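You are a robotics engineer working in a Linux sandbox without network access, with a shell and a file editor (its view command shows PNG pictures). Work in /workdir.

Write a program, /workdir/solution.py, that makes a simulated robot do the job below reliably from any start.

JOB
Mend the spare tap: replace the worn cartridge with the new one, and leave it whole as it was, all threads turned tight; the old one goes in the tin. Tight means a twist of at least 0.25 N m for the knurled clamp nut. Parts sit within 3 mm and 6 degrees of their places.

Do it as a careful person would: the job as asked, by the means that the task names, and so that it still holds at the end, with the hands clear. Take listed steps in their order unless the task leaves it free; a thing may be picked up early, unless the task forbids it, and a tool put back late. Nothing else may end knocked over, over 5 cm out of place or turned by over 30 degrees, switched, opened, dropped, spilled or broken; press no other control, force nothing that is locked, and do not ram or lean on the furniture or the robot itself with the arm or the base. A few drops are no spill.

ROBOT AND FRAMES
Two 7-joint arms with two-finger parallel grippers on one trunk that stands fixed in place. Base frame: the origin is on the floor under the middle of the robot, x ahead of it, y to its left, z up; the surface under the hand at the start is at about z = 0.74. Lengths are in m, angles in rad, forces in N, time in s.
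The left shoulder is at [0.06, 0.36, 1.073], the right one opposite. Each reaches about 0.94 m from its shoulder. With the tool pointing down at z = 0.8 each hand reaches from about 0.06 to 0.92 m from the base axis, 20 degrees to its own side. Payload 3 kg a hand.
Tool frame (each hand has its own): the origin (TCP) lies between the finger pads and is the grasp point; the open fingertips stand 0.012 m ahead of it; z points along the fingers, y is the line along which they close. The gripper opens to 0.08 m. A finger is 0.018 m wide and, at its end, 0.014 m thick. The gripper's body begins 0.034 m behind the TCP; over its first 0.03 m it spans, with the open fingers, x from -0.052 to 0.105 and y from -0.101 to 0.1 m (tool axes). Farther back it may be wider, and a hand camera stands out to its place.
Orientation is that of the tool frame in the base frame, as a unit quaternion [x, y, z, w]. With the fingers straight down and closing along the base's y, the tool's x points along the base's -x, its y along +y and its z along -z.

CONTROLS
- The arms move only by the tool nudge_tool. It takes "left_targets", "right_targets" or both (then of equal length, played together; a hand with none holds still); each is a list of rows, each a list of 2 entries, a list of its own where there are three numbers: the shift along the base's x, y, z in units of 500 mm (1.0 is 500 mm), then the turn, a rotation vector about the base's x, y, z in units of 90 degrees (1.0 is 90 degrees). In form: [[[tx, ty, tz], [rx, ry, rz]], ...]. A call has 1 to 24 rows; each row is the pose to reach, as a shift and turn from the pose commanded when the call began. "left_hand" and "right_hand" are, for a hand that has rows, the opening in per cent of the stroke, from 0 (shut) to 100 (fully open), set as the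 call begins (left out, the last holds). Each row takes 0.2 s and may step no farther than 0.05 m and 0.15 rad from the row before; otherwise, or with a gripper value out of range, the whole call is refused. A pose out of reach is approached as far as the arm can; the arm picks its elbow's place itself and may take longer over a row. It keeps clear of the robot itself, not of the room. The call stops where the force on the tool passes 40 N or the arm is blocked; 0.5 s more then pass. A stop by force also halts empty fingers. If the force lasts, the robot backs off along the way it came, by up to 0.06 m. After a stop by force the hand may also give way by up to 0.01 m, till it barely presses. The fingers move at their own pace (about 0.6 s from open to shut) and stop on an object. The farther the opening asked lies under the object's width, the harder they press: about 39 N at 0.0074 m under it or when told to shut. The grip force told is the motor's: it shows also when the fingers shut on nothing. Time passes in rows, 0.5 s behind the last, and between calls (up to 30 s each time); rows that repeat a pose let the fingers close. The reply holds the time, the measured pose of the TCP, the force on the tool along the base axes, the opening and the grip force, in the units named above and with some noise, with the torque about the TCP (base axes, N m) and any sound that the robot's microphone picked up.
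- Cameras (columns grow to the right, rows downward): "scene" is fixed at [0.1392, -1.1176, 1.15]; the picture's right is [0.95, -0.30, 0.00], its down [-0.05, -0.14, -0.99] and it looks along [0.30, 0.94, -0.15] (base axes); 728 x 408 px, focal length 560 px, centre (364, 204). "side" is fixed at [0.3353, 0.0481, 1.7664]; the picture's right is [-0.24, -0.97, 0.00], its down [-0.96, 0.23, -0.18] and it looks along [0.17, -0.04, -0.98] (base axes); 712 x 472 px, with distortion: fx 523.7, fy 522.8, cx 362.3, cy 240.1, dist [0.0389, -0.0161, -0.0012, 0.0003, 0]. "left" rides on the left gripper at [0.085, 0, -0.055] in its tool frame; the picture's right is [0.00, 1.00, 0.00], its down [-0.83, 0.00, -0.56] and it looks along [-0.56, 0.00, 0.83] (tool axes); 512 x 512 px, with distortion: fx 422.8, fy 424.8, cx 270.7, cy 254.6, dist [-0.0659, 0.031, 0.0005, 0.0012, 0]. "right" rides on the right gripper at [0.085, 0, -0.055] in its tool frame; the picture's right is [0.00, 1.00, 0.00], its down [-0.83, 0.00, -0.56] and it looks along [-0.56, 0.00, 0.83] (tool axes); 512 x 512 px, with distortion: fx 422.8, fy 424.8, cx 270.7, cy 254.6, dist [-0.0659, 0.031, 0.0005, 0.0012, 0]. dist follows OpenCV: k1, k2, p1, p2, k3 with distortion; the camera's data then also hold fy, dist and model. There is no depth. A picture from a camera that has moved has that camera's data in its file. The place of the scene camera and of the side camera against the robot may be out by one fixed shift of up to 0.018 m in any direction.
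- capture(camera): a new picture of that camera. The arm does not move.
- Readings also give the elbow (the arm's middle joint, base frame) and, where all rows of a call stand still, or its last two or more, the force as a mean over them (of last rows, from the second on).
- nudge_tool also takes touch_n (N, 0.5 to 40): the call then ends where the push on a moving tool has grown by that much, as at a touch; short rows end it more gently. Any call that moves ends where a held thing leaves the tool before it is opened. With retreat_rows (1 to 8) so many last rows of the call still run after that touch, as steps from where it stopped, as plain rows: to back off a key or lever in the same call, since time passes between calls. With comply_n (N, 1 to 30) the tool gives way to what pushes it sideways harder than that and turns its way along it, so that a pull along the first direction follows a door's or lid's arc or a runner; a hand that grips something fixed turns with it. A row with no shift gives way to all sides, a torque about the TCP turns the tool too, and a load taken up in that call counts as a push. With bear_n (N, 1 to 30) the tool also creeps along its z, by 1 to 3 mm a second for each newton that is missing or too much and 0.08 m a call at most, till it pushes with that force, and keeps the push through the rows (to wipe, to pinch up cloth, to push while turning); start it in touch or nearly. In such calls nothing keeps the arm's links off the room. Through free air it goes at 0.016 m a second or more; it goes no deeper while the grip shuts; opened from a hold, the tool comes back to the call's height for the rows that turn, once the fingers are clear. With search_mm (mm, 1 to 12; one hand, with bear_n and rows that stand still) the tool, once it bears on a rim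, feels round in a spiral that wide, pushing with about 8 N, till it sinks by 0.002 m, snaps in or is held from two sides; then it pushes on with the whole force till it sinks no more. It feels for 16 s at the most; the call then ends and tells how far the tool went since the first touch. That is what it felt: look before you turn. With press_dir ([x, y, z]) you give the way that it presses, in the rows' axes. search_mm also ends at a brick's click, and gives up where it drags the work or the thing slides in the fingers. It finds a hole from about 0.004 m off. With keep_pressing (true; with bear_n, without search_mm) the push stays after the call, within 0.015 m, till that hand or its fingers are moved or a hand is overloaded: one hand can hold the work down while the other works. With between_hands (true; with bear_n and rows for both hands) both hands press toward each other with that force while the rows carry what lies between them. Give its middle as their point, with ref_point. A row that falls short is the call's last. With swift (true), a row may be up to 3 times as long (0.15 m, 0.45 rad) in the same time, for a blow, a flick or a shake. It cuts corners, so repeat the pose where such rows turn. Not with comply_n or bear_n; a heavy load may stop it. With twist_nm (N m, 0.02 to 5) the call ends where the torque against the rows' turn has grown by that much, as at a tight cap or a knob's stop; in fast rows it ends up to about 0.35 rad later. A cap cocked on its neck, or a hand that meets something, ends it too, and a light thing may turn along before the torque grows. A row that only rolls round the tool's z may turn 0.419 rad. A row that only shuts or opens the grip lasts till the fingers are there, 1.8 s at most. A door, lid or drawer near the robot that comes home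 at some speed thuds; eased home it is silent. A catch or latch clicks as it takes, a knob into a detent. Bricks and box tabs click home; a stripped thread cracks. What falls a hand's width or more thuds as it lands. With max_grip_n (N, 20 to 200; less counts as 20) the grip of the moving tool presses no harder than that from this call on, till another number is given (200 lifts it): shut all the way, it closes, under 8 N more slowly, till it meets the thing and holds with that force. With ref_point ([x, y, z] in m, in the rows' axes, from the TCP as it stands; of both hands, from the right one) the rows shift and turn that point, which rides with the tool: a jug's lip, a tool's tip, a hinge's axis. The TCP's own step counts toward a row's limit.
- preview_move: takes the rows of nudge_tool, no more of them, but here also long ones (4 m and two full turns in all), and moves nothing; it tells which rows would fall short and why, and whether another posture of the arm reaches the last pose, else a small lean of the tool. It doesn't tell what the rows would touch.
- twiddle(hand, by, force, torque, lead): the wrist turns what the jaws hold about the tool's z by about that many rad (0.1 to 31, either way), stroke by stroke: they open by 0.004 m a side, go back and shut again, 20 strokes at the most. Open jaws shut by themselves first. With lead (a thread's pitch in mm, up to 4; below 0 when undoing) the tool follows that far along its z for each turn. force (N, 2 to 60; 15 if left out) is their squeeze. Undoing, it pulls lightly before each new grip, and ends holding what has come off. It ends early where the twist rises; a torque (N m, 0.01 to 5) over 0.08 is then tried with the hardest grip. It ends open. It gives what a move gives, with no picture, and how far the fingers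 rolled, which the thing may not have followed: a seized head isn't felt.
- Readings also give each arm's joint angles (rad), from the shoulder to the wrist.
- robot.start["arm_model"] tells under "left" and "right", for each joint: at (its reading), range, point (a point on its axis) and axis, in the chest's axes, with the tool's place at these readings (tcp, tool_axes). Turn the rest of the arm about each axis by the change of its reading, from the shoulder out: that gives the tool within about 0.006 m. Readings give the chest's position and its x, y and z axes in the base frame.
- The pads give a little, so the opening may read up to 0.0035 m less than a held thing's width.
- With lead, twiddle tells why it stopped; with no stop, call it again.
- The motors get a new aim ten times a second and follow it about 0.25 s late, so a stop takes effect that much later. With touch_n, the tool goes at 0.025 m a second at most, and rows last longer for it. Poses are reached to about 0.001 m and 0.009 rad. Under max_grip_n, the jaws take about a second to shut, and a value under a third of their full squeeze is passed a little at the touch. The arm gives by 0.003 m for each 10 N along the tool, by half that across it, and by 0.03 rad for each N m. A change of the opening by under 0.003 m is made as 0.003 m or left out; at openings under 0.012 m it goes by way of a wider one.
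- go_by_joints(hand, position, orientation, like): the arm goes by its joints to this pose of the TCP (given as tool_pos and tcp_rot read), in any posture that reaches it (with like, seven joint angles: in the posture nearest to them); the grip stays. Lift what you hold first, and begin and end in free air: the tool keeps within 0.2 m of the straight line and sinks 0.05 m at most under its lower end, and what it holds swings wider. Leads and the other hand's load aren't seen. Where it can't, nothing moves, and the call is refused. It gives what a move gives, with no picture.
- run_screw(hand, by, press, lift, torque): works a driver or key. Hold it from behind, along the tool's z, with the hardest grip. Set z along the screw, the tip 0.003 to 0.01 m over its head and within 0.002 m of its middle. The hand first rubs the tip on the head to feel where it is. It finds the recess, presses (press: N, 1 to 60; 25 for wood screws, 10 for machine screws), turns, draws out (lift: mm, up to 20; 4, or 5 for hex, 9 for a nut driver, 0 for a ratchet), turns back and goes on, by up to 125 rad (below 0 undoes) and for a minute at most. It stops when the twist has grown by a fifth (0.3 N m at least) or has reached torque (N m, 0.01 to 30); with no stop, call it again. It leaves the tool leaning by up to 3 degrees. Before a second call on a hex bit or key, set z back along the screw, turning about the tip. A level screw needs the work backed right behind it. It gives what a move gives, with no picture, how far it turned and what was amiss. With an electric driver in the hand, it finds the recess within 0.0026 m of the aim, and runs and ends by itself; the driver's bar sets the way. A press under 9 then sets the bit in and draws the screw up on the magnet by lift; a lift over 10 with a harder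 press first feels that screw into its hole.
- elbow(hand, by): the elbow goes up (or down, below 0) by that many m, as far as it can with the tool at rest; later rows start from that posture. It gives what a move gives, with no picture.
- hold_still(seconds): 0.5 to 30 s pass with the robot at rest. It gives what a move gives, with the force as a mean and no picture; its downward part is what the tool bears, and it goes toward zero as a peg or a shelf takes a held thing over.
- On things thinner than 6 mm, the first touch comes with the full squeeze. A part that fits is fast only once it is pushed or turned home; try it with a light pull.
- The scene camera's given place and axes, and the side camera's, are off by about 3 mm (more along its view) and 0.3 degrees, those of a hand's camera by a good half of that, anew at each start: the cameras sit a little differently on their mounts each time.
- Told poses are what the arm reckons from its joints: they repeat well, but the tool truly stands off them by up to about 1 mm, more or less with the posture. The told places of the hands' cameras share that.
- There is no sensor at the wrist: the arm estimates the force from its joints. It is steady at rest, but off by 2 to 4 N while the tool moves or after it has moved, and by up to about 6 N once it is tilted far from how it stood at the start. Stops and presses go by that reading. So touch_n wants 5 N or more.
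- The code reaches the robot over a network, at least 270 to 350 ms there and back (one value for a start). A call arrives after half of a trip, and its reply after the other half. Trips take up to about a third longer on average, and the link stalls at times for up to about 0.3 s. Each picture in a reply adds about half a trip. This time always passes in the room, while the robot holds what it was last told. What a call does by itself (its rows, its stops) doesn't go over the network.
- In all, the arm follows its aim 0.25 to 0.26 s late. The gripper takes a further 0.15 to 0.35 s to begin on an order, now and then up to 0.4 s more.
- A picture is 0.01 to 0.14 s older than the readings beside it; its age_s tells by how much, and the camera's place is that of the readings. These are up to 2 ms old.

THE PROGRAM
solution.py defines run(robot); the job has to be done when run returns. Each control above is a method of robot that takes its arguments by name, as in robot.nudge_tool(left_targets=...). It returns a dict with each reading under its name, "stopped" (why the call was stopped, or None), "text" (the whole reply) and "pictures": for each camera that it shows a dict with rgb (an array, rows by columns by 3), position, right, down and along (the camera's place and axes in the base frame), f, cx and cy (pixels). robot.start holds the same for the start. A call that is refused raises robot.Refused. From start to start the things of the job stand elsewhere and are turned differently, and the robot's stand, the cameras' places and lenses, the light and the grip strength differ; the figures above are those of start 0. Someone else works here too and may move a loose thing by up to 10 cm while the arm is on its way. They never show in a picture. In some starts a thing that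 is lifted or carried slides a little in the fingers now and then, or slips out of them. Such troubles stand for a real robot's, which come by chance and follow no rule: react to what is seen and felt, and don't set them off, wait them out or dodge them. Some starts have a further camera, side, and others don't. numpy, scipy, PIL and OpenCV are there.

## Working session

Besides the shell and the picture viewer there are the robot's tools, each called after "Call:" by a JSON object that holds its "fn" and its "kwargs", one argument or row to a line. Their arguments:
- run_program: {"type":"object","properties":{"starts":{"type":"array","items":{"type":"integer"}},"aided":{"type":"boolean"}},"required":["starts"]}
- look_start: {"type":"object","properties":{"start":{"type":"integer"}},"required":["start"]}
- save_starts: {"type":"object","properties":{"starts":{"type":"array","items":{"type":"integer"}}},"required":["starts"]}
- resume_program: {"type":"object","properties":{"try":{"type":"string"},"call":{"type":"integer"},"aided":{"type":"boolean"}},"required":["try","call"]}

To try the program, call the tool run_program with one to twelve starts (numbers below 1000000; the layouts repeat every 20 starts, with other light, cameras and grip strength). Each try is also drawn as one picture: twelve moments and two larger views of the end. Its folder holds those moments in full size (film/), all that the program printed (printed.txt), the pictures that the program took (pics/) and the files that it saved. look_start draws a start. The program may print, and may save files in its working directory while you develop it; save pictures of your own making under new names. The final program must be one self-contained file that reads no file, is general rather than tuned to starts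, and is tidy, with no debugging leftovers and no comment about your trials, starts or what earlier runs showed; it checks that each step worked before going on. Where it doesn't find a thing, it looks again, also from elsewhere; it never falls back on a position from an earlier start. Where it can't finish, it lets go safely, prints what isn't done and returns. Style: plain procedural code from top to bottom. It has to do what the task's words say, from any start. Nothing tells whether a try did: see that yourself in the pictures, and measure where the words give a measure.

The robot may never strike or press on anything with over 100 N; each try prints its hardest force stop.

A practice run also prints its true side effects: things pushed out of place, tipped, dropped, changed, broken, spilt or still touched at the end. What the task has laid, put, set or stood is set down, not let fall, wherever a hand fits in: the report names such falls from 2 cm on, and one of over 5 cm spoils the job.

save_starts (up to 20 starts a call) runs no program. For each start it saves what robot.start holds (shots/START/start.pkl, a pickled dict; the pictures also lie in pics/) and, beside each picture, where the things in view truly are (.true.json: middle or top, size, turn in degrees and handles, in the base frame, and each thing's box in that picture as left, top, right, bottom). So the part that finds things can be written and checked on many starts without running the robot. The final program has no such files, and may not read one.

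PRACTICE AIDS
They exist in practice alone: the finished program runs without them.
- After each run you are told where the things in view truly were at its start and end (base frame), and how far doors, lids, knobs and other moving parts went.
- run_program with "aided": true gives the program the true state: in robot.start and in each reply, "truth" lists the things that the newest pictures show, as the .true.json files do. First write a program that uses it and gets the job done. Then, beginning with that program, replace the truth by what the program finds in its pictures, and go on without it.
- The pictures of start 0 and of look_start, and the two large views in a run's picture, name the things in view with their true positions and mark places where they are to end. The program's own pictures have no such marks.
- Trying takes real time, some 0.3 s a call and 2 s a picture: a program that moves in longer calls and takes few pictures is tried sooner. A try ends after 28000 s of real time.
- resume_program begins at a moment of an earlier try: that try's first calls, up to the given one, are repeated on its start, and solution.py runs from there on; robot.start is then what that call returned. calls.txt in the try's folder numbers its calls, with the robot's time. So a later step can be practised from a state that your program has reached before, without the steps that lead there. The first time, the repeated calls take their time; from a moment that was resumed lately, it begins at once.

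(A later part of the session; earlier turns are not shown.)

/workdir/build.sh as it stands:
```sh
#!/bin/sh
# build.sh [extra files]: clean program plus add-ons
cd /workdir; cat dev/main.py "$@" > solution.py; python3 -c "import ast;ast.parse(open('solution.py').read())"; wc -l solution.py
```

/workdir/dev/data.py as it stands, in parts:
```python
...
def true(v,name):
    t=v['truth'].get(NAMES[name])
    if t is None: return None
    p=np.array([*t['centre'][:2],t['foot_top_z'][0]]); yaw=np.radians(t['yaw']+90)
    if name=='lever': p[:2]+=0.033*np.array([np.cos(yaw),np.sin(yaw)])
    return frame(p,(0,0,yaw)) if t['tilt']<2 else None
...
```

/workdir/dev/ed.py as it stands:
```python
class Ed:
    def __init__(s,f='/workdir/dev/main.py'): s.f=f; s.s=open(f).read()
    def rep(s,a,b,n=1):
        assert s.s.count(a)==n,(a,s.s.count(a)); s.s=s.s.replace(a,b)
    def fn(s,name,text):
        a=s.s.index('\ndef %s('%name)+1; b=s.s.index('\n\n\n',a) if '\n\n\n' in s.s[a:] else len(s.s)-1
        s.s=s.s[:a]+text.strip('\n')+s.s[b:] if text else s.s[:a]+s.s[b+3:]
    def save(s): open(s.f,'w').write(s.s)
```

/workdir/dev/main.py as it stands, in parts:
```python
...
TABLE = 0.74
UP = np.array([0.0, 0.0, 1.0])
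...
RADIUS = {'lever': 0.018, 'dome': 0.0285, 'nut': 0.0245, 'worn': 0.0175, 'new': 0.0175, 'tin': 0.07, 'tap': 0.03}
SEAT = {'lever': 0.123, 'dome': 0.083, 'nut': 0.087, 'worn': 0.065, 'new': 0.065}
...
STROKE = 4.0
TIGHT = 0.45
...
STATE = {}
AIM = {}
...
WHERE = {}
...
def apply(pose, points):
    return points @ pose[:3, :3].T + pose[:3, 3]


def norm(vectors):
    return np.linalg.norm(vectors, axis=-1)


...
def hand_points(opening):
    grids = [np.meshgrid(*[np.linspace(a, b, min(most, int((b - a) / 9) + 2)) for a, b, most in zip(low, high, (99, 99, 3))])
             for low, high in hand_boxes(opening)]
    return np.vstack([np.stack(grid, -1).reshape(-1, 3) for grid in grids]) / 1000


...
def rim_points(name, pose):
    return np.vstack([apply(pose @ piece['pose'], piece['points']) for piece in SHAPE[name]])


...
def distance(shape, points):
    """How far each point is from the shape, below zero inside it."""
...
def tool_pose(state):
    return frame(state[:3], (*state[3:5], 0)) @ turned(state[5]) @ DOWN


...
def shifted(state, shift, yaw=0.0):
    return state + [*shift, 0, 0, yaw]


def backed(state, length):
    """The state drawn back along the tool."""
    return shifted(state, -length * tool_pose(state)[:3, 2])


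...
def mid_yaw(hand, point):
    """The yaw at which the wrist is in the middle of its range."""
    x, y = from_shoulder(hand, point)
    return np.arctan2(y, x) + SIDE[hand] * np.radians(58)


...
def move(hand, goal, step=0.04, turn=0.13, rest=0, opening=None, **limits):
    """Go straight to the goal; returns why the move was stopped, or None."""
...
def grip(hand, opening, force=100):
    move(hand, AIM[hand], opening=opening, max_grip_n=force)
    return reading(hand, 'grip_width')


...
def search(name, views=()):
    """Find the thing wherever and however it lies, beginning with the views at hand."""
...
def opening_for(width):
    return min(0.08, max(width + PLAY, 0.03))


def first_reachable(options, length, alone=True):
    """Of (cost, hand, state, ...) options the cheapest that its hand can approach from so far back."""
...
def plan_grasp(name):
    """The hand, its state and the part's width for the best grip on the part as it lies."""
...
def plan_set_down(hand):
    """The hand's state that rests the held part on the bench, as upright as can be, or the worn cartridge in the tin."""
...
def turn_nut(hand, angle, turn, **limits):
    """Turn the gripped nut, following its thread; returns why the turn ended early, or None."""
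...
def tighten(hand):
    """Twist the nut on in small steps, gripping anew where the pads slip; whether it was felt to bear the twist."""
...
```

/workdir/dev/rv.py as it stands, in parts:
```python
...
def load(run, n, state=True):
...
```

```bash
cd /workdir && sed -n 195,225p runs/026_start36/log.txt | cut -c1-230; echo ------; awk '/> screw_on/,/< screw_on/' runs/026_start39/log.txt | head -70 | sed -E 's/ +/ /g' | cut -c1-220
```

```text
       > reach_for new t=257
         = reachable left -> True  
         = plan_grasp new -> [left, [ 0.5305  0.2272  0.8056 -0.      0.     -0.3434], 0.0095]  
         mv l [ 0.5481 -0.0858  0.901   0.      0.     -1.0473] e [ 0.4 -0.6 -0.1] [-0.   0.2  0. ] F [-1.1, -2.3, -1.2] Tz -0.07 w 0.0302 j7 -0.23
         mv l [ 0.5305  0.2272  0.901  -0.      0.     -0.3434] e [ 0.3 -0.2  0.5] [ 0.1 -0.1 -0. ] F [-0.9, -1.4, 1.9] Tz -0.01 w 0.0302 j7 -0.068
         mv l [ 0.5305  0.2272  0.8376 -0.      0.     -0.3434] e [ 0.7 -0.   0.1] [ 0.1 -0.1 -0. ] F [-0.2, 0.6, 2.7] Tz 0.0 w 0.0302 j7 -0.072
         = track new -> True v42 merit 0.58 [0.5302 0.2264 0.7395] tilt 0.1 yaw 0.0 TRUE [0.53, 0.227, 0.776] foot 0.740 tilt 0 yaw -74.0 
         mv l [ 0.5301  0.2264  0.8375 -0.      0.     -0.3434] e [ 0.5 -0.   0.5] [ 0.1 -0.1 -0.1] F [-0.1, 0.3, 1.7] Tz -0.02 w 0.0302 j7 -0.07
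         mv l [ 0.5301  0.2264  0.8168  0.0002 -0.0008 -0.3434] e [ 1.1 -0.6  0. ] [ 0.7 -0.5  0.2] F [-0.2, -2.7, 2.4] Tz -0.16 w 0.0302 j7 -0.045
         mv l [ 0.5301  0.2264  0.8568  0.0002 -0.0008 -0.3434] e [ 0.7  0.  -0.5] [ 0.2 -0.2  0.2] F [-1.4, -0.3, 0.1] Tz -0.13 w 0.0302 j7 -0.061
         > search new t=271
           mv l [ 0.5301  0.2264  0.901   0.0002 -0.0008 -0.3434] e [ 0.3  0.2 -0.4] [ 0.2 -0.2  0.2] F [-0.4, -1.0, 1.3] Tz -0.03 w 0.0302 j7 -0.059
           mv l [0.5302 0.2264 1.04   0.     0.     0.7109] e [ 0.2 -0.2  0. ] [ 0.1 -0.2  0.1] F [-1.5, -0.3, 0.2] Tz -0.09 w 0.0302 j7 0.991
           mv l [ 0.5302  0.2264  1.04    0.      0.     -0.6224] e [ 0.3 -0.3 -0.2] [ 0.1 -0.1  0. ] F [-1.3, -0.1, 0.2] Tz -0.17 w 0.0302 j7 -0.335
           mv l [ 0.5302  0.2264  1.04    0.      0.     -1.9557] e [ 0.5 -0.1 -0.1] [-0.  -0.  -0.4] F [-1.3, -0.5, 1.2] Tz -0.16 w 0.0302 j7 -1.669
           mv l [ 0.5302  0.2264  1.04    0.      0.     -3.2891] e [ 0.3 -0.2 -0.2] [-0.   0.  -0.3] F [-2.1, 0.0, 0.4] Tz 0.06 w 0.0302 j7 -2.99
           = best_poses new -> [[0.6841, [0.5303 0.2269 0.7396] tilt 0.0 yaw -0.0], [0.5366, [0.5302 0.2269 0.7816] tilt 180.0 yaw -180.0], [0.2659, [0.5982 0.5222 0.7589] tilt 92.0 yaw 155.5], [0.1841, [0.5123 0.2033 0.7728] tilt
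           = best_poses new -> [[0.0000, [0.4598 0.0634 0.8311] tilt 100.7 yaw 135.5], [0.0000, [0.4931 0.0788 0.8326] tilt 93.8 yaw 75.9], [0.0000, [0.4923 0.094  0.838 ] tilt 82.7 yaw -103.1]]  
           mv l [ 0.5303  0.2269  1.04    0.      0.     -3.2882] e [ 0.3 -0.6 -0.3] [-0.   0.  -0.1] F [-2.1, 0.0, 0.3] Tz 0.06 w 0.0302 j7 -2.986
           mv l [ 0.5303  0.2269  0.94    0.      0.     -3.2882] e [ 0.5  0.1 -0.4] [-0.   0.  -0.1] F [-0.3, -1.6, 3.0] Tz 0.0 w 0.0302 j7 -3.021
           mv l [ 0.5303  0.2269  0.94    0.      0.     -1.2882] e [ 0.6  0.3 -0.2] [-0.   0.2  0.1] F [0.3, -1.2, 2.6] Tz -0.1 w 0.0302 j7 -1.019
           mv l [0.5303 0.2269 0.94   0.     0.     0.7118] e [ 0.5 -0.4 -0.1] [ 0.2 -0.2  0.1] F [0.1, 0.8, 1.2] Tz -0.05 w 0.0302 j7 0.988
           = best_poses new -> [[0.6727, [0.53   0.2267 0.7396] tilt 0.0 yaw -0.0], [0.6727, [0.53   0.2267 0.7396] tilt 0.0 yaw 0.0], [0.6727, [0.53   0.2267 0.7396] tilt 0.0 yaw 0.0], [0.2620, [0.53   0.2268 0.812 ] tilt 180.0 y
         < search -> None [0.53   0.2267 0.7396] tilt 0.0 yaw -0.0 TRUE [0.53, 0.227, 0.776] foot 0.740 tilt 0 yaw -74.0 cpu 2.1
         = reachable left -> True  
         = plan_grasp new -> [left, [ 0.53    0.2267  0.8056 -0.      0.     -0.4448], 0.0095]  
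         mv l [ 0.53    0.2267  0.901  -0.      0.     -0.4448] e [ 0.9  0.3 -1. ] [ 0.   0.1 -0.2] F [-0.3, -0.3, 1.9] Tz 0.09 w 0.0302 j7 -0.211
         mv l [ 0.53    0.2267  0.8376 -0.      0.     -0.4448] e [ 1.2 -0.  -0.4] [ 0.   0.1 -0.1] F [-0.1, -0.7, -1.3] Tz -0.04 w 0.0302 j7 -0.272
         = track new -> True v50 merit 0.60 [0.5303 0.2264 0.7394] tilt 0.1 yaw -0.0 TRUE [0.53, 0.227, 0.776] foot 0.740 tilt 0 yaw -74.0 
         mv l [ 0.5302  0.2264  0.8374 -0.      0.     -0.4448] e [ 0.9  0.3 -0.1] [ 0.   0.1 -0.2] F [0.0, -0.8, -1.3] Tz -0.04 w 0.0302 j7 -0.272
         mv l [ 0.5302  0.2264  0.8174  0.     -0.001  -0.4448] e [ 0.7 -0.6  0. ] [ 0.6 -0.2  0.1] F [-0.4, -1.1, -0.8] Tz -0.12 w 0.0302 j7 -0.269
------
 > screw_on t=496
 > reach_for nut t=496
 = reachable left -> True 
 = plan_grasp nut -> [left, [ 0.4826 0.0013 0.8515 0. 0. -1.0472], 0.0490] 
 mv l [ 0.4826 0.0013 0.901 0. 0. -1.0472] e [-0.2 0.4 -0.4] [-0.2 -0.1 0.1] F [2.5, -0.4, 1.3] Tz 0.11 w 0.0642 j7 -0.29
 mv l [ 0.4826 0.0013 0.8825 0. 0. -1.0472] e [ 0.1 0.3 -0.1] [-0.2 -0.1 0.1] F [1.3, 0.4, 1.2] Tz 0.28 w 0.0642 j7 -0.279
 = track nut -> True v77 merit 0.63 [0.4822 0.0014 0.8315] tilt 0.1 yaw -152.8 TRUE [0.483, 0.0, 0.844] foot 0.831 tilt 0 yaw 253.0 
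 mv l [ 0.4822 0.0014 0.8825 0. 0. -1.0472] e [0.5 0.2 0. ] [-0.2 -0.1 0.1] F [1.3, 0.4, 1.2] Tz 0.3 w 0.0642 j7 -0.279
 mv l [ 0.4822 0.0014 0.8515 0.0011 0. -1.0472] e [-0.1 0.5 0.2] [-0.3 -0.1 0.1] F [0.5, -0.3, 1.8] Tz 0.22 w 0.0642 j7 -0.264
 = track nut -> True v78 merit 0.59 [0.4819 0.0013 0.8313] tilt 0.1 yaw -152.8 TRUE [0.483, 0.0, 0.844] foot 0.831 tilt 0 yaw 253.0 
 mv l [ 0.4822 0.0014 0.8515 0.0011 0. -1.0472] e [0.2 0.7 0.3] [-0.3 -0.1 0.3] F [0.7, -0.1, 1.6] Tz 0.22 w 0.049 j7 -0.264
 < reach_for -> left 
 mv l [ 0.4822 0.0014 0.85 0.0011 0. -1.0472] e [0.2 0.7 1.8] [-0.3 -0.1 0.3] F [-0.7, 1.1, 6.1] Tz 0.19 w 0.049 j7 -0.264
 mv l [ 0.4822 0.0014 0.85 0.0011 0. -1.0472] e [0.2 0.7 1.8] [-0.3 -0.1 0.3] F [0.7, -0.2, 1.6] Tz 0.21 w 0.0612 j7 -0.264
 mv l [0.4822 0.0014 0.85 0.0011 0. 0.2835] e [ 0. 0.4 -0.3] [ 0.2 -0.2 0.5] F [2.5, -0.8, 0.6] Tz 0.2 w 0.0612 j7 0.981
 mv l [0.4822 0.0014 0.85 0.0011 0. 0.2835] e [ 0.7 -1.1 0.6] [ 0.1 -0.4 0.3] F [3.7, -4.9, 2.1] Tz 0.15 w 0.0483 j7 0.976
 mv l [ 0.4822 0.0014 0.849 0.0011 0. -3.7165] e [ 1.5 -1.3 0.6] [0.1 0.3 0.2] F [5.2, -4.2, 2.0] Tz 0.08 w 0.0483 j7 -2.681
 mv l [ 0.4822 0.0014 0.849 0.0011 0. -3.7165] e [ 1.5 -1.3 0.6] [0.2 0.4 0.2] F [1.3, 0.7, 1.3] Tz 0.07 w 0.0614 j7 -2.681
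 mv l [0.4822 0.0014 0.849 0.0011 0. 0.2835] e [0.4 0.6 0.3] [ 0.1 -0.1 0.4] F [2.0, -0.3, -0.3] Tz 0.09 w 0.0614 j7 0.983
 mv l [0.4822 0.0014 0.849 0.0011 0. 0.2835] e [ 0.2 -1.1 0.8] [-0.1 -0.4 0.1] F [4.4, -6.1, 0.6] Tz 0.22 w 0.0486 j7 0.981
 mv l [ 0.4822 0.0014 0.8481 0.0011 0. -3.7165] e [ 0.7 -0.8 0.8] [-0. 0.1 0.3] F [4.2, -5.2, 1.5] Tz 0.03 w 0.0483 j7 -2.663
 mv l [ 0.4822 0.0014 0.8481 0.0011 0. -3.7165] e [ 0.7 -0.8 0.8] [-0. 0.1 0.2] F [1.4, -1.2, 1.2] Tz -0.02 w 0.0614 j7 -2.665
 mv l [0.4822 0.0014 0.8481 0.0011 0. 0.2835] e [ 0. 0.9 -0.1] [-0. -0.3 0.4] F [1.6, 0.7, 1.2] Tz 0.15 w 0.0614 j7 0.993
 mv l [ 0.4828 0.0004 0.8483 0.0028 -0.0057 0.2829] e [0. 0. 0.] [0. 0. 0.] F [1.8, -0.2, 0.6] Tz 0.08 w 0.0488 j7 0.988 !! stopped in row 1 (left hand): the force on the tool passed its limit at 40 N (the readings are f
 mv l [ 0.4828 0.0005 0.8482 0.0022 -0.0079 0.054 ] e [0. 0. 0.] [0. 0. 0.] F [3.0, -1.2, 1.8] Tz 0.22 w 0.0488 j7 0.778 !! stopped in row 2 (left hand): the held thing left the tool; the commanded pose is now the measur
 > tighten left t=537
 mv l [ 0.4828 0.0005 0.8482 0.0022 -0.0079 0.054 ] e [0.1 0. 0. ] [0. 0. 0.] F [2.8, -0.8, 1.8] Tz 0.2 w 0.0608 j7 0.778
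 mv l [ 0.4828 0.0005 0.8482 0.0022 -0.0079 -1.7169] e [ 0.2 0.2 -0.6] [-0. -0.2 -0.2] F [2.0, -0.2, 2.3] Tz 0.07 w 0.0608 j7 -0.836
 mv l [ 0.4828 0.0005 0.8482 0.0022 -0.0079 -1.7169] e [0.4 0.1 0.1] [-0. -0.2 0.2] F [2.4, -0.4, 2.1] Tz 0.04 w 0.049 j7 -0.831
 mv l [ 0.4828 0.0005 0.8482 0.0022 -0.0079 -1.7569] e [0.4 0.1 0.1] [-0. -0.2 0.4] F [2.4, 0.2, 1.7] Tz 0.07 w 0.049 j7 -0.866
 mv l [ 0.4828 0.0005 0.8482 0.0022 -0.0079 -1.7969] e [0.4 0.1 0.1] [-0.1 -0.1 0.2] F [1.0, -0.6, 2.4] Tz 0.04 w 0.049 j7 -0.906
 mv l [ 0.4828 0.0005 0.8482 0.0022 -0.0079 -1.8369] e [0.4 0.1 0.1] [-0.2 -0.2 0.3] F [0.8, -1.1, 2.5] Tz 0.09 w 0.049 j7 -0.941
 mv l [ 0.4828 0.0005 0.8482 0.0022 -0.0079 -1.8769] e [0.4 0.1 0.1] [ 0.1 -0.1 0.3] F [2.0, -0.7, 2.6] Tz 0.18 w 0.049 j7 -0.974
 mv l [ 0.4828 0.0005 0.8482 0.0022 -0.0079 -1.9169] e [0.4 0.1 0.1] [ 0.1 -0.1 0.2] F [2.0, -0.3, 2.3] Tz 0.21 w 0.049 j7 -1.011
 mv l [ 0.4828 0.0005 0.8481 0.0022 -0.0079 -1.9569] e [0.4 0.1 0.2] [ 0. -0.1 0.4] F [1.3, -0.1, 2.4] Tz 0.16 w 0.049 j7 -1.047
 mv l [ 0.4828 0.0005 0.8481 0.0022 -0.0079 -1.9969] e [0.4 0.1 0.2] [-0. -0.2 0.4] F [1.7, -0.2, 2.6] Tz 0.16 w 0.049 j7 -1.082
 mv l [ 0.4828 0.0005 0.8481 0.0022 -0.0079 -2.0369] e [0.4 0.1 0.2] [-0. -0.2 0.2] F [2.0, -0.5, 2.1] Tz 0.2 w 0.049 j7 -1.121
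 mv l [ 0.4828 0.0005 0.8481 0.0022 -0.0079 -2.0369] e [0.4 0.1 0.2] [-0. -0.2 0.2] F [2.0, -0.2, 2.0] Tz 0.17 w 0.0652 j7 -1.121
 mv l [ 0.4828 0.0005 0.8481 0.0022 -0.0079 -2.0369] e [0.4 0.1 0.2] [-0. -0.2 0.2] F [2.0, -0.3, 2.1] Tz 0.17 w 0.0612 j7 -1.121
 mv l [ 0.4828 0.0005 0.8481 0.0022 -0.0079 -1.7169] e [ 0.2 -0.3 0.3] [ 0. -0. 0.2] F [0.0, -1.2, 2.1] Tz 0.28 w 0.0612 j7 -0.829
 mv l [ 0.4828 0.0005 0.8481 0.0022 -0.0079 -1.7169] e [ 0.2 -0.7 0.5] [-0. -0. 0.] F [2.4, -3.7, 1.8] Tz 0.19 w 0.0488 j7 -0.833
 mv l [ 0.4828 0.0005 0.8481 0.0022 -0.0079 -1.7569] e [ 0.2 -0.7 0.5] [-0. -0.2 0.1] F [2.5, -3.4, 1.6] Tz 0.12 w 0.0488 j7 -0.866
 mv l [ 0.4828 0.0005 0.8481 0.0022 -0.0079 -1.7969] e [ 0.2 -0.7 0.5] [-0.2 -0.2 0.5] F [3.0, -3.6, 1.5] Tz 0.03 w 0.0488 j7 -0.899
 mv l [ 0.4828 0.0005 0.8481 0.0022 -0.0079 -1.8369] e [ 0.2 -0.6 0.6] [0.1 0. 0.1] F [1.5, -1.6, 1.8] Tz 0.08 w 0.0488 j7 -0.941
 mv l [ 0.4828 0.0005 0.8481 0.0022 -0.0079 -1.8769] e [ 0.2 -0.6 0.6] [0.1 0. 0. ] F [1.8, -1.2, 1.5] Tz 0.11 w 0.0488 j7 -0.977
 mv l [ 0.4828 0.0005 0.8481 0.0022 -0.0079 -1.9169] e [ 0.2 -0.6 0.5] [0. 0. 0.] F [0.9, -0.9, 2.3] Tz 0.14 w 0.0488 j7 -1.014
 mv l [ 0.4828 0.0005 0.8481 0.0022 -0.0079 -1.9569] e [ 0.2 -0.6 0.5] [-0.1 -0.1 0.2] F [2.0, -0.6, 2.2] Tz 0.16 w 0.0488 j7 -1.047
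 mv l [ 0.4828 0.0005 0.8481 0.0022 -0.0079 -1.9969] e [ 0.2 -0.6 0.5] [-0.1 -0.1 0.4] F [1.7, -1.7, 2.4] Tz 0.18 w 0.0488 j7 -1.082
 mv l [ 0.4828 0.0005 0.848 0.0022 -0.0079 -2.0369] e [ 0.1 -0.5 0.6] [-0. -0.2 0.1] F [1.5, -1.0, 2.8] Tz 0.07 w 0.0488 j7 -1.121
 mv l [ 0.4828 0.0005 0.848 0.0022 -0.0079 -2.0369] e [ 0.2 -0.5 0.6] [-0. -0.2 0.1] F [1.4, -1.0, 2.8] Tz 0.04 w 0.0648 j7 -1.122
 mv l [ 0.4828 0.0005 0.848 0.0022 -0.0079 -2.0369] e [ 0.1 -0.5 0.6] [-0. -0.2 0.1] F [1.4, -1.0, 2.8] Tz 0.04 w 0.0608 j7 -1.122
 mv l [ 0.4828 0.0005 0.848 0.0022 -0.0079 -1.7169] e [ 0.3 -0.6 0.6] [ 0. -0. 0.5] F [2.0, -1.3, 3.1] Tz 0.04 w 0.0608 j7 -0.826
 mv l [ 0.4828 0.0005 0.848 0.0022 -0.0079 -1.7169] e [ 0.3 -0.5 0.6] [0.1 0. 0.2] F [2.0, -1.3, 2.9] Tz 0.09 w 0.0483 j7 -0.831
 mv l [ 0.4828 0.0005 0.848 0.0022 -0.0079 -1.7569] e [ 0.3 -0.5 0.6] [0. 0.1 0.1] F [1.5, -0.7, 2.8] Tz 0.12 w 0.0483 j7 -0.867
 mv l [ 0.4828 0.0005 0.848 0.0022 -0.0079 -1.7969] e [ 0.3 -0.5 0.6] [-0. 0.1 0.3] F [2.0, -0.6, 1.9] Tz 0.2 w 0.0483 j7 -0.904
 mv l [ 0.4828 0.0005 0.848 0.0022 -0.0079 -1.8369] e [ 0.2 -0.5 0.5] [0. 0.3 0.3] F [2.0, -0.6, 1.8] Tz 0.19 w 0.0483 j7 -0.941
 mv l [ 0.4828 0.0005 0.848 0.0022 -0.0079 -1.8769] e [ 0.2 -0.5 0.5] [0. 0.3 0.3] F [1.3, -0.4, 2.7] Tz -0.04 w 0.0483 j7 -0.976
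 mv l [ 0.4828 0.0005 0.848 0.0022 -0.0079 -1.9169] e [ 0.2 -0.5 0.5] [0. 0.3 0.3] F [0.3, -0.7, 2.7] Tz 0.11 w 0.0483 j7 -1.012
 mv l [ 0.4828 0.0005 0.848 0.0022 -0.0079 -1.9569] e [ 0.2 -0.5 0.5] [0.1 0.2 0.4] F [0.0, -1.6, 3.7] Tz 0.01 w 0.0483 j7 -1.047
 mv l [ 0.4828 0.0005 0.848 0.0022 -0.0079 -1.9969] e [ 0.2 -0.5 0.5] [-0.1 0.2 0. ] F [0.5, -1.1, 3.5] Tz 0.02 w 0.0483 j7 -1.089
 mv l [ 0.4828 0.0005 0.848 0.0022 -0.0079 -2.0369] e [ 0.2 -0.5 0.5] [-0. 0.3 0.2] F [1.0, -0.4, 3.4] Tz 0.06 w 0.0483 j7 -1.124
 mv l [ 0.4828 0.0005 0.848 0.0022 -0.0079 -2.0369] e [ 0.1 -0.5 0.5] [-0. 0.3 0.2] F [0.7, -0.6, 3.4] Tz 0.05 w 0.0654 j7 -1.124
 mv l [ 0.4828 0.0005 0.848 0.0022 -0.0079 -2.0369] e [ 0.2 -0.5 0.5] [-0. 0.3 0.2] F [0.7, -0.5, 3.4] Tz 0.03 w 0.0614 j7 -1.124
 mv l [ 0.4828 0.0005 0.848 0.0022 -0.0079 -1.7169] e [ 0.5 -0.3 0.5] [-0.1 0.2 0.5] F [2.9, -0.1, 2.7] Tz 0.08 w 0.0614 j7 -0.829
 mv l [ 0.4828 0.0005 0.848 0.0022 -0.0079 -1.7169] e [ 0.3 -0.2 0.4] [-0.1 0.4 0.3] F [2.7, -0.3, 2.7] Tz 0.1 w 0.0488 j7 -0.833
 mv l [ 0.4828 0.0005 0.848 0.0022 -0.0079 -1.7569] e [ 0.3 -0.2 0.4] [0. 0.3 0.3] F [1.5, -0.5, 2.4] Tz 0.08 w 0.0488 j7 -0.869
 mv l [ 0.4828 0.0005 0.848 0.0022 -0.0079 -1.7969] e [ 0.3 -0.3 0.4] [0. 0.3 0. ] F [2.7, -1.3, 2.4] Tz 0.2 w 0.0486 j7 -0.909
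 mv l [ 0.4828 0.0005 0.8479 0.0022 -0.0079 -1.8369] e [ 0.3 -0.4 0.5] [0. 0.4 0.3] F [1.6, -0.7, 2.3] Tz 0.23 w 0.0486 j7 -0.942
 mv l [ 0.4828 0.0005 0.8479 0.0022 -0.0079 -1.8769] e [ 0.2 -0.5 0.5] [0. 0.4 0.3] F [1.1, -0.9, 3.5] Tz 0.21 w 0.0486 j7 -0.977
 mv l [ 0.4828 0.0005 0.8479 0.0022 -0.0079 -1.9169] e [ 0.2 -0.5 0.5] [0. 0.4 0.3] F [2.2, -2.2, 2.0] Tz 0.33 w 0.0486 j7 -1.012
```

```bash
cd /workdir && grep -E "^ +(new|tin|tap) " runs/026_start36/log.txt | cut -c1-200; python3 - <<'E'
import json,glob
for s in range(20):
    f=glob.glob('shots/%d/pics/*side.true.json'%s) or glob.glob('shots/%d/pics/*.true.json'%s)
    T={}
    for g in glob.glob('shots/%d/pics/*.true.json'%s):
        d=json.load(open(g))
        for t in (d if isinstance(d,list) else d.get('things',[])): T[t['name']]=t
    c=T['dome cover']['centre']
    if s==16:
        for k,t in T.items(): print('   ',k,t.get('centre'),t.get('size'),t.get('foot_top_z'))
    print(s,c[:2],'new',[round(a-b,3) for a,b in zip(T['new cartridge']['centre'][:2],c)],'tin',[round(a-b,3) for a,b in zip(T['tin']['centre'][:2],c)])
E
```

```text
   tap [0.4834 0.0501 0.74  ] tilt 0.0 yaw -0.0 
   new [0.5305 0.2272 0.7396] tilt 0.0 yaw 0.0 TRUE [0.53, 0.227, 0.776] foot 0.740 tilt 0 yaw -74.0
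   tin [ 0.5477 -0.0854  0.74  ] tilt 0.0 yaw -0.0 TRUE [0.548, -0.085, 0.753] foot 0.740 tilt 0 yaw 0.0
0 [0.533, -0.05] new [-0.104, 0.013] tin [0.109, 0.119]
1 [0.583, -0.05] new [0.081, 0.08] tin [-0.069, 0.156]
2 [0.483, 0.05] new [0.052, 0.13] tin [0.065, -0.135]
3 [0.483, 0.0] new [0.058, 0.123] tin [0.065, -0.135]
4 [0.533, 0.05] new [-0.044, -0.1] tin [0.065, -0.135]
5 [0.533, 0.0] new [-0.186, -0.05] tin [0.001, 0.119]
6 [0.533, -0.1] new [0.098, 0.088] tin [0.065, -0.135]
7 [0.533, 0.05] new [0.075, 0.18] tin [0.065, -0.135]
8 [0.483, 0.05] new [0.081, 0.065] tin [-0.054, 0.169]
9 [0.483, 0.05] new [0.025, 0.155] tin [0.065, -0.135]
10 [0.483, 0.0] new [0.012, 0.173] tin [0.065, -0.135]
11 [0.483, 0.1] new [-0.06, 0.096] tin [0.065, -0.135]
12 [0.583, 0.0] new [-0.029, 0.099] tin [0.065, -0.135]
13 [0.483, 0.1] new [0.106, 0.03] tin [0.065, -0.135]
14 [0.583, -0.1] new [0.122, 0.041] tin [-0.104, -0.024]Traceback (most recent call last):
  File "<stdin>", line 11, in <module>
KeyError: 'tin'
```

View /workdir/runs/026_start36/film.png

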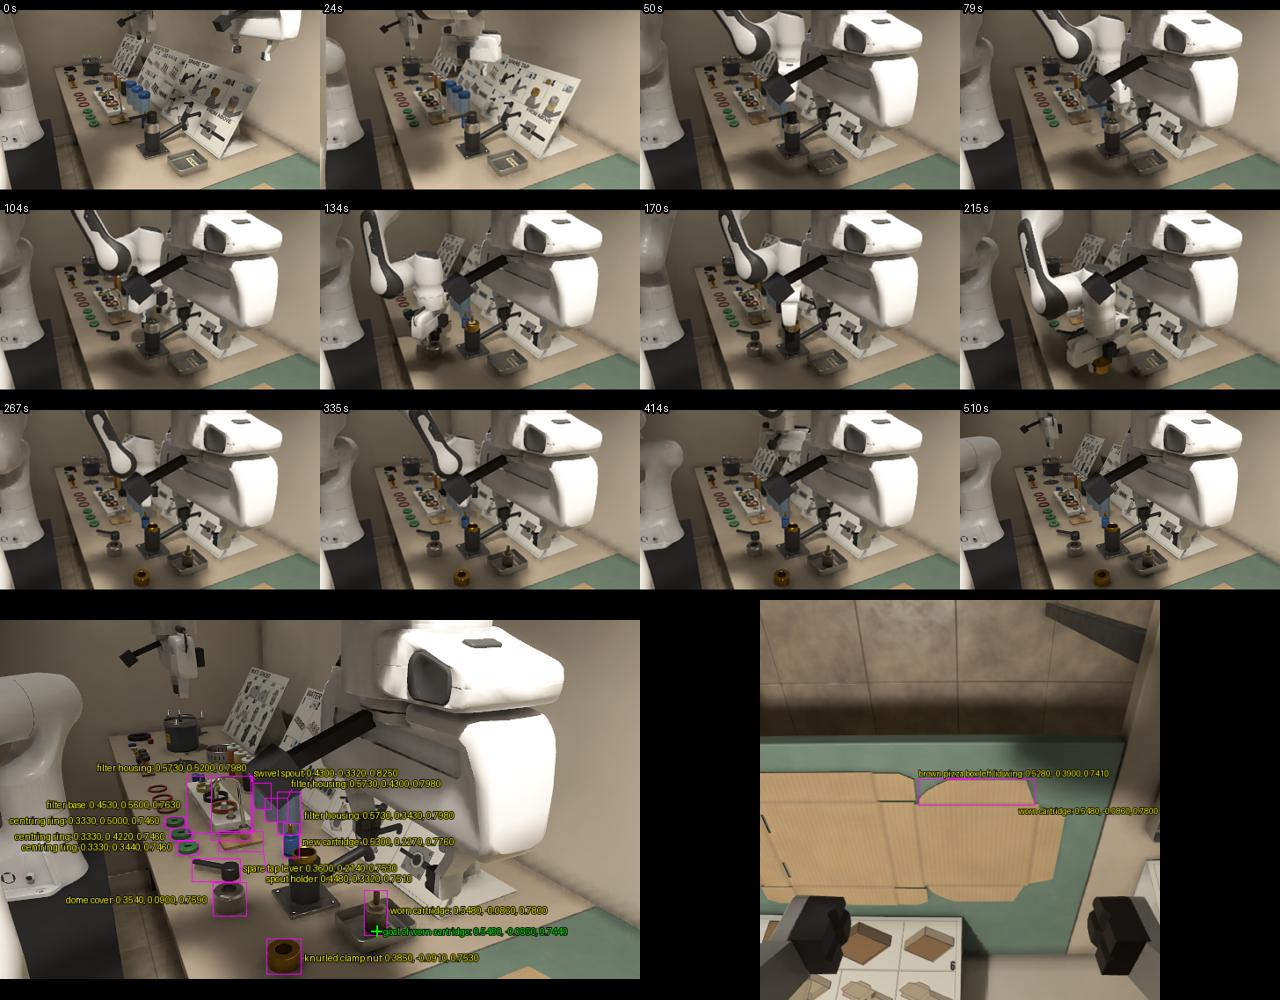

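```bash
cd /workdir && cp dev/main.py dev/main_026.py && python3 - <<'E'
import sys; sys.path.insert(0,'dev')
from ed import Ed
e=Ed()
e.fn('crowding','''
def crowding(points, shape, floor=TABLE):
    """A cost for how near the points come to the shape and to unknown things, low or tall; infinite if they touch."""
    gaps = np.array([distance([piece], points).min() for piece in shape] + [points[:, 2].min() - floor])
    if gaps.min() < 0.001:
        return np.inf
    aside, height = room(points), points[:, 2] - TABLE
    low, tall = (aside + 0.25 * height).min(), np.maximum(aside, height - 0.125).min()
    return (np.maximum(0, 1 - gaps / 0.02) ** 2).sum() + 0.5 * np.clip(1 - low / 0.025, 0, 2) ** 2 + 0.5 * np.clip(1 - tall / 0.015, 0, 2)


def repeats(tool, tried):
    """A cost for how like the tool's pose is to those of the states that were tried in vain."""
    return sum((tool[:3, 1] @ tool_pose(state)[:3, 1]) ** 4 for state in tried if norm(tool[:3, 3] - state[:3]) < 0.04)
''')
e.rep("def plan_grasp(name):","def plan_grasp(name, tried):")
e.rep("        cost += 1.5 * (abs(np.sin(pitch)) > 0.1)","        cost += repeats(tool, tried) + 1.5 * (abs(np.sin(pitch)) > 0.1)")
e.rep("def plan_set_down(hand):","def plan_set_down(hand, tried):")
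e.rep("                options.append((cost + awkward, hand, state))\n    option = first_reachable(options, 0.02)","                options.append((cost + awkward + repeats(tool_pose(state), tried), hand, state))\n    option = first_reachable(options, 0.02)")
e.rep('''    for _ in range(7):
        hand, goal, width = plan_grasp(name)
''','''    tried = []
    for _ in range(7):
        hand, goal, width = plan_grasp(name, tried)
''')
e.rep('''        move(hand, backed(AIM[hand], 0.04), 0.01)
        search(name)
''','''        move(hand, backed(AIM[hand], 0.04), 0.01)
        tried.append(goal)
        search(name)
''')
e.rep('''    for _ in range(4):
        goal = plan_set_down(hand)
''','''    tried = []
    for _ in range(4):
        goal = plan_set_down(hand, tried)
''')
e.rep('''        move(hand, shifted(AIM[hand], UP * 0.03), 0.01)
        for other''','''        move(hand, shifted(AIM[hand], UP * 0.03), 0.01)
        tried.append(goal)
        for other''')
e.save()
E
cat > /tmp/t.py <<'E'
import sys; sys.path.insert(0,'/workdir/dev')
from rv import *
M.reachable=lambda *a:True; M.use=lambda h:h
for run in ['026_start36']:
    v=load(run,41)
    print(M.WHERE.keys())
    tried=[]
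    for i in range(4):
        h,g,w=M.plan_grasp('new',tried); print(h,g); tried.append(g)
    room,c=M.STATE['map']
    im=cv2.resize(np.uint8(np.clip(room*2500+128,0,255)),None,fx=4,fy=4,interpolation=cv2.INTER_NEAREST)
    im=cv2.cvtColor(im,cv2.COLOR_GRAY2BGR); im[cv2.resize(room,None,fx=4,fy=4,interpolation=cv2.INTER_NEAREST)<0,2]=200
    for k,g in enumerate(tried[:2]):
      for p in M.apply(M.tool_pose(g),M.hand_points(.03)):
        cv2.circle(im,tuple(((p-c)[:2]/0.005*4).astype(int)),1,(0,255,0) if k==0 else (255,0,0),-1)
    for n,P in M.WHERE.items():
      for p in M.rim_points(n,P): cv2.circle(im,tuple(((p-c)[:2]/0.005*4).astype(int)),1,(0,0,0),-1)
    cv2.imwrite('/tmp/o.png',im[::-1])
E
python3 /tmp/t.py; grep -i -E "hardest|force stop" -r runs/026_start39/printed.txt | head -3; grep -c . runs/026_start39/calls.txt; grep -h "passed its limit" runs/02[3-6]*/log.txt | wc -l
```

```text
dict_keys(['tap', 'new', 'tin', 'lever', 'dome', 'nut', 'worn'])
right [ 0.5305  0.2272  0.8056 -0.      0.      1.4892]
left [ 0.5305  0.2272  0.8056 -0.      0.     -0.3434]
left [ 0.5305  0.2272  0.8056 -0.      0.      0.442 ]
right [ 0.5305  0.2272  0.8056 -0.      0.      2.0128]
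599
3
```

View /tmp/o.png

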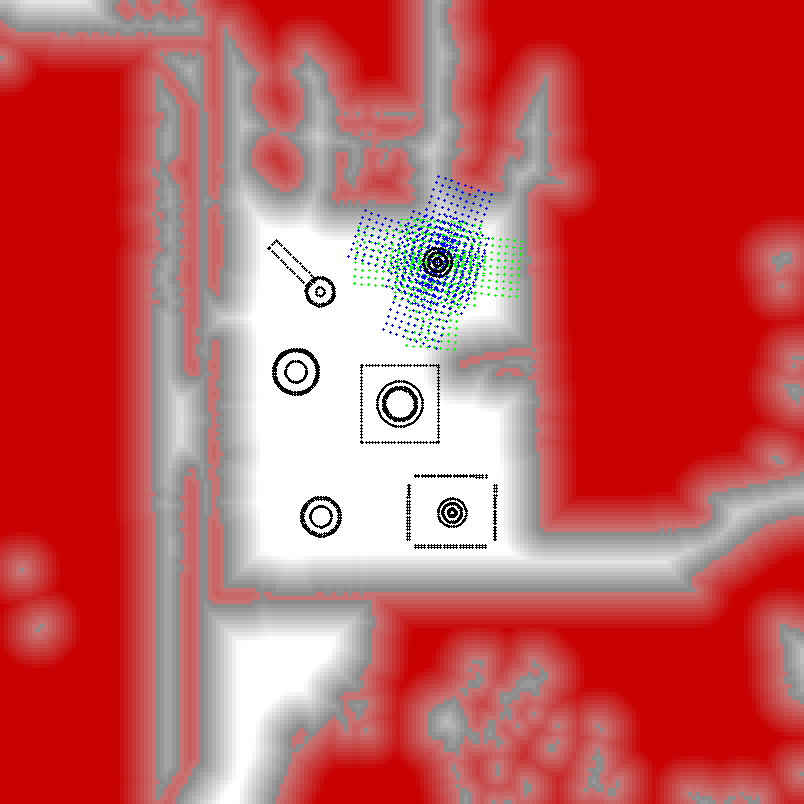

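```bash
cd /workdir && grep -B2 "passed its limit" runs/02[3-6]*/log.txt | sed -E 's/ +/ /g' | cut -c1-250; grep -n -i -E "stopped|40 N" runs/026_start39/calls.txt | head -5 | cut -c1-400; sed -n 1,3p runs/026_start39/calls.txt | cut -c1-300
```

```text
runs/025_start22/log.txt- mv l [0.4814 0.0506 0.8462 0.0006 0.0002 0.3544] e [ 0.2 0.4 -0.3] [-0. -0. 0.6] F [-1.1, -0.9, 0.7] Tz 0.12 w 0.0608 j7 1.066
runs/025_start22/log.txt- mv l [0.4814 0.0506 0.8462 0.0006 0.0002 0.3544] e [ 0.9 -1.1 -0.3] [-0. -0. 0.1] F [-0.7, -3.2, -0.4] Tz 0.2 w 0.049 j7 1.059
runs/025_start22/log.txt: mv l [ 0.4823 0.0496 0.8451 -0.0025 0.0037 -2.883 ] e [0. 0. 0.] [0. 0. 0.] F [1.2, -1.9, 0.6] Tz 0.09 w 0.049 j7 -1.897 !! stops so far: 1, the hardest at 40 N stopped in row 18 (left hand): the force on the tool passed its
--
runs/025_start23/log.txt- > put_on right t=406
runs/025_start23/log.txt- mv r [ 0.3525 -0.0821 0.9084 0.0002 0.0015 2.6719] e [-0. -0.8 -0.4] [ 0.3 -0.2 -0.3] F [-1.3, -0.3, -1.8] Tz -0.13 w 0.0484 j7 -1.785
runs/025_start23/log.txt: mv r [ 0.47 -0.0091 0.9099 -0.0226 0.0343 2.6672] e [0. 0. 0.] [0. 0. 0.] F [-6.3, -3.0, 3.4] Tz -0.12 w 0.048 j7 -2.147 !! stops so far: 1, the hardest at 42 N stopped in row 7 (right hand): the force on the tool passed its
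--
runs/026_start39/log.txt- mv l [ 0.4822 0.0014 0.8481 0.0011 0. -3.7165] e [ 0.7 -0.8 0.8] [-0. 0.1 0.2] F [1.4, -1.2, 1.2] Tz -0.02 w 0.0614 j7 -2.665
runs/026_start39/log.txt- mv l [0.4822 0.0014 0.8481 0.0011 0. 0.2835] e [ 0. 0.9 -0.1] [-0. -0.3 0.4] F [1.6, 0.7, 1.2] Tz 0.15 w 0.0614 j7 0.993
runs/026_start39/log.txt: mv l [ 0.4828 0.0004 0.8483 0.0028 -0.0057 0.2829] e [0. 0. 0.] [0. 0. 0.] F [1.8, -0.2, 0.6] Tz 0.08 w 0.0488 j7 0.988 !! stopped in row 1 (left hand): the force on the tool passed its limit at 40 N (the readings are from a
1 1.9 s nudge_tool
2 2.2 s capture
3 4.8 s nudge_tool
```

```bash
cd /workdir && for r in 026_start38 026_start37; do awk '/> screw_on/,/< screw_on/' runs/$r/log.txt | sed -n '13,60p' | sed -E 's/ +/ /g' | cut -c1-170 | head -42; echo; break; done
```

```text
 mv l [ 0.5821 0.1014 0.8517 0.0004 0.0008 -0.7854] e [-0.3 -0.3 0.5] [-0.2 -0.1 -0. ] F [0.9, 0.9, 1.2] Tz 0.13 w 0.0644 j7 -0.176
 mv l [ 0.5821 0.1014 0.8517 0.0004 0.0008 -0.7854] e [-0.4 -0.4 0.5] [-0.2 -0.1 -0. ] F [0.9, 0.8, 1.3] Tz 0.12 w 0.0491 j7 -0.176
 < reach_for -> left 
 mv l [ 0.5821 0.1014 0.8502 0.0004 0.0008 -0.7854] e [-0.4 -0.4 2. ] [-0.2 -0.1 -0. ] F [-0.7, 1.7, 5.6] Tz 0.12 w 0.0491 j7 -0.176
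 mv l [ 0.5821 0.1014 0.8502 0.0004 0.0008 -0.7854] e [-0.4 -0.4 2. ] [-0.2 -0.1 -0.2] F [0.8, 0.9, 1.2] Tz 0.13 w 0.0611 j7 -0.176
 mv l [0.5821 0.1014 0.8502 0.0004 0.0008 0.5278] e [0.3 0.2 0.2] [-0.1 0.1 0.4] F [1.1, 0.1, 0.0] Tz -0.05 w 0.0611 j7 1.025
 mv l [0.5821 0.1014 0.8502 0.0004 0.0008 0.5278] e [ 0.9 -1.4 0.3] [-0.1 -0.1 -0.1] F [6.1, -3.0, -0.6] Tz -0.04 w 0.0484 j7 1.021
 mv l [ 0.5821 0.1014 0.8493 0.0004 0.0008 -3.4722] e [ 0.9 -1.3 0.4] [ 0.1 -0.1 -0.2] F [0.8, -3.8, 0.7] Tz 0.0 w 0.0484 j7 -2.595
 mv l [ 0.5821 0.1014 0.8493 0.0004 0.0008 -3.4722] e [ 0.1 -0.3 0.1] [-0. -0. -0.2] F [0.0, 0.3, 0.6] Tz 0.0 w 0.0614 j7 -2.597
 mv l [0.5821 0.1014 0.8493 0.0004 0.0008 0.5278] e [ 0.3 -0.4 -0.7] [0.1 0.1 0. ] F [0.5, -0.8, -0.3] Tz 0.13 w 0.0614 j7 1.011
 mv l [0.5821 0.1014 0.8493 0.0004 0.0008 0.5278] e [ 0.7 -1.7 0.3] [ 0.1 -0. -0.2] F [1.8, -4.1, -0.5] Tz 0.12 w 0.0488 j7 1.007
 mv l [ 0.5821 0.1014 0.8483 0.0004 0.0008 -3.4722] e [ 0.9 -1.5 0.1] [-0. -0.2 -0.4] F [2.7, -2.8, -0.3] Tz 0.18 w 0.0488 j7 -2.59
 mv l [ 0.5821 0.1014 0.8483 0.0004 0.0008 -3.4722] e [-0.2 -0.1 0.1] [-0. -0.2 -0.2] F [1.7, 0.7, 0.2] Tz 0.11 w 0.0607 j7 -2.587
 mv l [0.5821 0.1014 0.8483 0.0004 0.0008 0.5278] e [0.6 0.4 0.2] [-0.2 -0.1 0.4] F [-0.6, 0.4, -1.3] Tz -0.04 w 0.0607 j7 1.016
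 mv l [0.5821 0.1014 0.8483 0.0004 0.0008 0.5278] e [ 1.2 -1.5 0.3] [-0.2 -0.1 -0.2] F [6.2, -3.1, -1.3] Tz 0.0 w 0.049 j7 1.009
 mv l [ 0.5821 0.1014 0.8474 0.0004 0.0008 -3.4722] e [ 0.6 -1.5 0.4] [ 0.2 -0.2 -0.2] F [0.8, -4.0, -0.5] Tz -0.06 w 0.049 j7 -2.583
 mv l [ 0.5821 0.1014 0.8474 0.0004 0.0008 -3.4722] e [-0.1 -0.9 0.3] [ 0.2 -0.2 -0.2] F [-0.6, -0.1, -0.7] Tz -0.02 w 0.061 j7 -2.583
 mv l [0.5821 0.1014 0.8474 0.0004 0.0008 0.5278] e [ 0.3 -0.3 -0.2] [ 0. -0.2 0.4] F [0.7, -0.1, 0.0] Tz -0.09 w 0.061 j7 1.021
 mv l [0.5821 0.1014 0.8474 0.0004 0.0008 0.5278] e [ 0.7 -1.7 -0.4] [ 0. -0.2 -0.2] F [2.2, -4.1, 0.5] Tz -0.04 w 0.0491 j7 1.012
 mv l [ 0.5821 0.1014 0.8464 0.0004 0.0008 -3.4722] e [ 1.3 -1.7 -0.3] [-0. -0. -0.2] F [5.8, -3.6, -0.1] Tz 0.26 w 0.0491 j7 -2.585
 mv l [ 0.5821 0.1014 0.8464 0.0004 0.0008 -3.4722] e [ 1.4 -1.7 -0.2] [-0. -0.2 -0.2] F [0.3, 0.8, -0.1] Tz 0.22 w 0.0612 j7 -2.583
 mv l [0.5821 0.1014 0.8464 0.0004 0.0008 0.5278] e [-0.2 -0.5 -0.2] [ 0. -0.3 0.1] F [-0.1, -0.4, -0.3] Tz 0.05 w 0.0612 j7 1.021
 mv l [0.5821 0.1014 0.8464 0.0004 0.0008 0.5278] e [ 0.4 -1.9 0.2] [-0.1 -0.2 -0.2] F [2.0, -3.9, 0.0] Tz 0.02 w 0.049 j7 1.012
 mv l [ 0.5828 0.0995 0.8458 -0. -0. -2.6856] e [0. 0. 0.] [0. 0. 0.] F [-1.0, 0.4, 0.8] Tz -0.12 w 0.0491 j7 -1.887 !! stopped in row 17 (left hand): the torque grew by 
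 > tighten left t=480
 mv l [ 0.5828 0.0995 0.8458 -0. -0. -2.6856] e [-0.1 0. 0. ] [0. 0. 0.7] F [-0.7, 0.1, 0.9] Tz 0.19 w 0.0612 j7 -1.874
 mv l [ 0.5828 0.0995 0.8458 -0. -0. -1.4746] e [-0.8 0.8 -0.3] [-0.1 -0.1 0.8] F [0.3, -0.6, -0.1] Tz 0.02 w 0.0612 j7 -0.789
 mv l [ 0.5828 0.0995 0.8458 -0. -0. -1.4746] e [ 0.1 0.6 -0.1] [-0.1 -0.2 0.5] F [2.8, 1.1, 0.4] Tz 0.11 w 0.0491 j7 -0.794
 mv l [ 0.5828 0.0995 0.8458 -0. -0. -1.5146] e [ 0.1 0.1 -0.1] [-0.2 -0. 1.2] F [0.1, 0.6, 0.5] Tz 0.26 w 0.0491 j7 -0.82
 mv l [ 0.5828 0.0995 0.8458 -0. -0. -1.5546] e [ 0.1 0.4 -0.1] [-0.2 -0. 0.9] F [0.9, 0.6, 0.5] Tz 0.19 w 0.0491 j7 -0.862
 mv l [ 0.5828 0.0995 0.8458 -0. -0. -1.5946] e [ 0.1 0.4 -0.1] [-0.3 0. 1. ] F [-1.2, 0.1, 0.4] Tz 0.02 w 0.0491 j7 -0.897
 mv l [ 0.5828 0.0995 0.8458 -0. -0. -1.6346] e [ 0.1 0.4 -0.1] [-0.3 0. 0.9] F [-0.3, 0.2, 0.6] Tz 0.02 w 0.049 j7 -0.935
 mv l [ 0.5828 0.0995 0.8458 -0. -0. -1.6746] e [ 0.1 0.4 -0.1] [ 0. -0. 0.7] F [0.0, 2.8, 0.6] Tz -0.06 w 0.0488 j7 -0.97
 mv l [ 0.5828 0.0995 0.8457 -0. -0. -1.7146] e [ 0.1 0.1 -0. ] [-0.1 0.1 0.4] F [-0.8, 0.8, 1.3] Tz -0.17 w 0.0485 j7 -1.012
 mv l [ 0.5828 0.0995 0.8457 -0. -0. -1.7546] e [ 0.1 0.3 -0. ] [-0.2 0. 1. ] F [-0.1, 0.0, 0.0] Tz 0.39 w 0.0484 j7 -1.038
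 mv l [ 0.5828 0.0995 0.8457 -0. -0. -1.7946] e [ 0.1 0.5 -0. ] [-0.2 0. 1.4] F [-1.2, 0.1, -0.1] Tz 0.43 w 0.0484 j7 -1.068
 mv l [ 0.5828 0.0995 0.8457 -0. -0. -1.7946] e [ 0.1 0.4 -0. ] [-0.1 0.1 0.5] F [-0.8, 0.0, -0.4] Tz 0.01 w 0.0654 j7 -1.084
 mv l [ 0.5828 0.0995 0.8457 -0. -0. -1.7946] e [ 0.1 0.4 -0. ] [-0.1 0.1 0.5] F [-0.9, -0.1, -0.4] Tz 0.02 w 0.0614 j7 -1.084
 mv l [ 0.5828 0.0995 0.8457 -0. -0. -1.4746] e [-0.1 -0.2 -0.1] [-0.2 0.1 1.1] F [-0.6, 0.3, -0.9] Tz 0.09 w 0.0614 j7 -0.787
 mv l [ 0.5828 0.0995 0.8457 -0. -0. -1.4746] e [ 0.2 -0.2 -0. ] [-0.2 -0. 0.8] F [2.7, -1.5, -0.8] Tz 0.02 w 0.0489 j7 -0.791
 mv l [ 0.5828 0.0995 0.8457 -0. -0. -1.5146] e [0.4 0.7 0.3] [-0.3 -0. 1.2] F [-0.6, 0.8, -1.0] Tz 0.44 w 0.0491 j7 -0.824
 mv l [ 0.5828 0.0995 0.8457 -0. -0. -1.5546] e [0.4 0.5 0.3] [-0.4 -0.1 1.2] F [2.1, 1.3, 0.0] Tz 0.12 w 0.0491 j7 -0.86
```

```bash
cd /workdir && python3 - <<'E'
import sys; sys.path.insert(0,'dev')
from ed import Ed
e=Ed()
e.fn('wind_back','''
def wind_back(hand, yaw):
    """Take a new grip on the nut, on the tap's axis and so far round from the middle of the wrist's range."""
    tap = WHERE['tap'][:3, 3]
    grip(hand, 2 * RADIUS['nut'] + 0.012)
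    move(hand, np.array([*tap[:2], AIM[hand][2], 0, 0, mid_yaw(hand, tap) + yaw]), turn=0.38)
    grip(hand, 0, 200)
''')
e.rep("wind_back(hand, mid_yaw(hand, AIM[hand]) - STROKE / 2)","wind_back(hand, -STROKE / 2)",2)
e.rep("wind_back(hand, mid_yaw(hand, AIM[hand]))","wind_back(hand, 0)")
e.rep('''    for _ in range(9):
        wind_back(hand, mid_yaw(hand, AIM[hand]) + STROKE / 2)
        nearly_down = WHERE['nut'][2, 3] < TABLE + SEAT['nut'] + 0.0013
        if turn_nut(hand, -STROKE, 0.08 if nearly_down else 0.2, twist_nm=TIGHT):
            break
    tight = tighten(hand)
''','''    for _ in range(9):
        wind_back(hand, STROKE / 2)
        left = WHERE['nut'][2, 3] - TABLE - SEAT['nut']
        why = turn_nut(hand, -STROKE, 0.08 if left < 0.0013 else 0.2, twist_nm=TIGHT)
        tight = ('torque grew' in str(why) or left < 0.0001) and tighten(hand)
        if tight:
            break
    grip(hand, opening_for(2 * RADIUS['nut']))
''')
e.save()
E
grep -h "torque grew" runs/026_start38/log.txt | head -2 | cut -c150-400; grep -n "row's line" dev/main.py; ./build.sh dev/dbg.py
```

```text
w 17 (left hand): the torque grew by the amount asked; the commanded pose is now the measured one
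583:        elif "row's line" in why:
1458 solution.py
```

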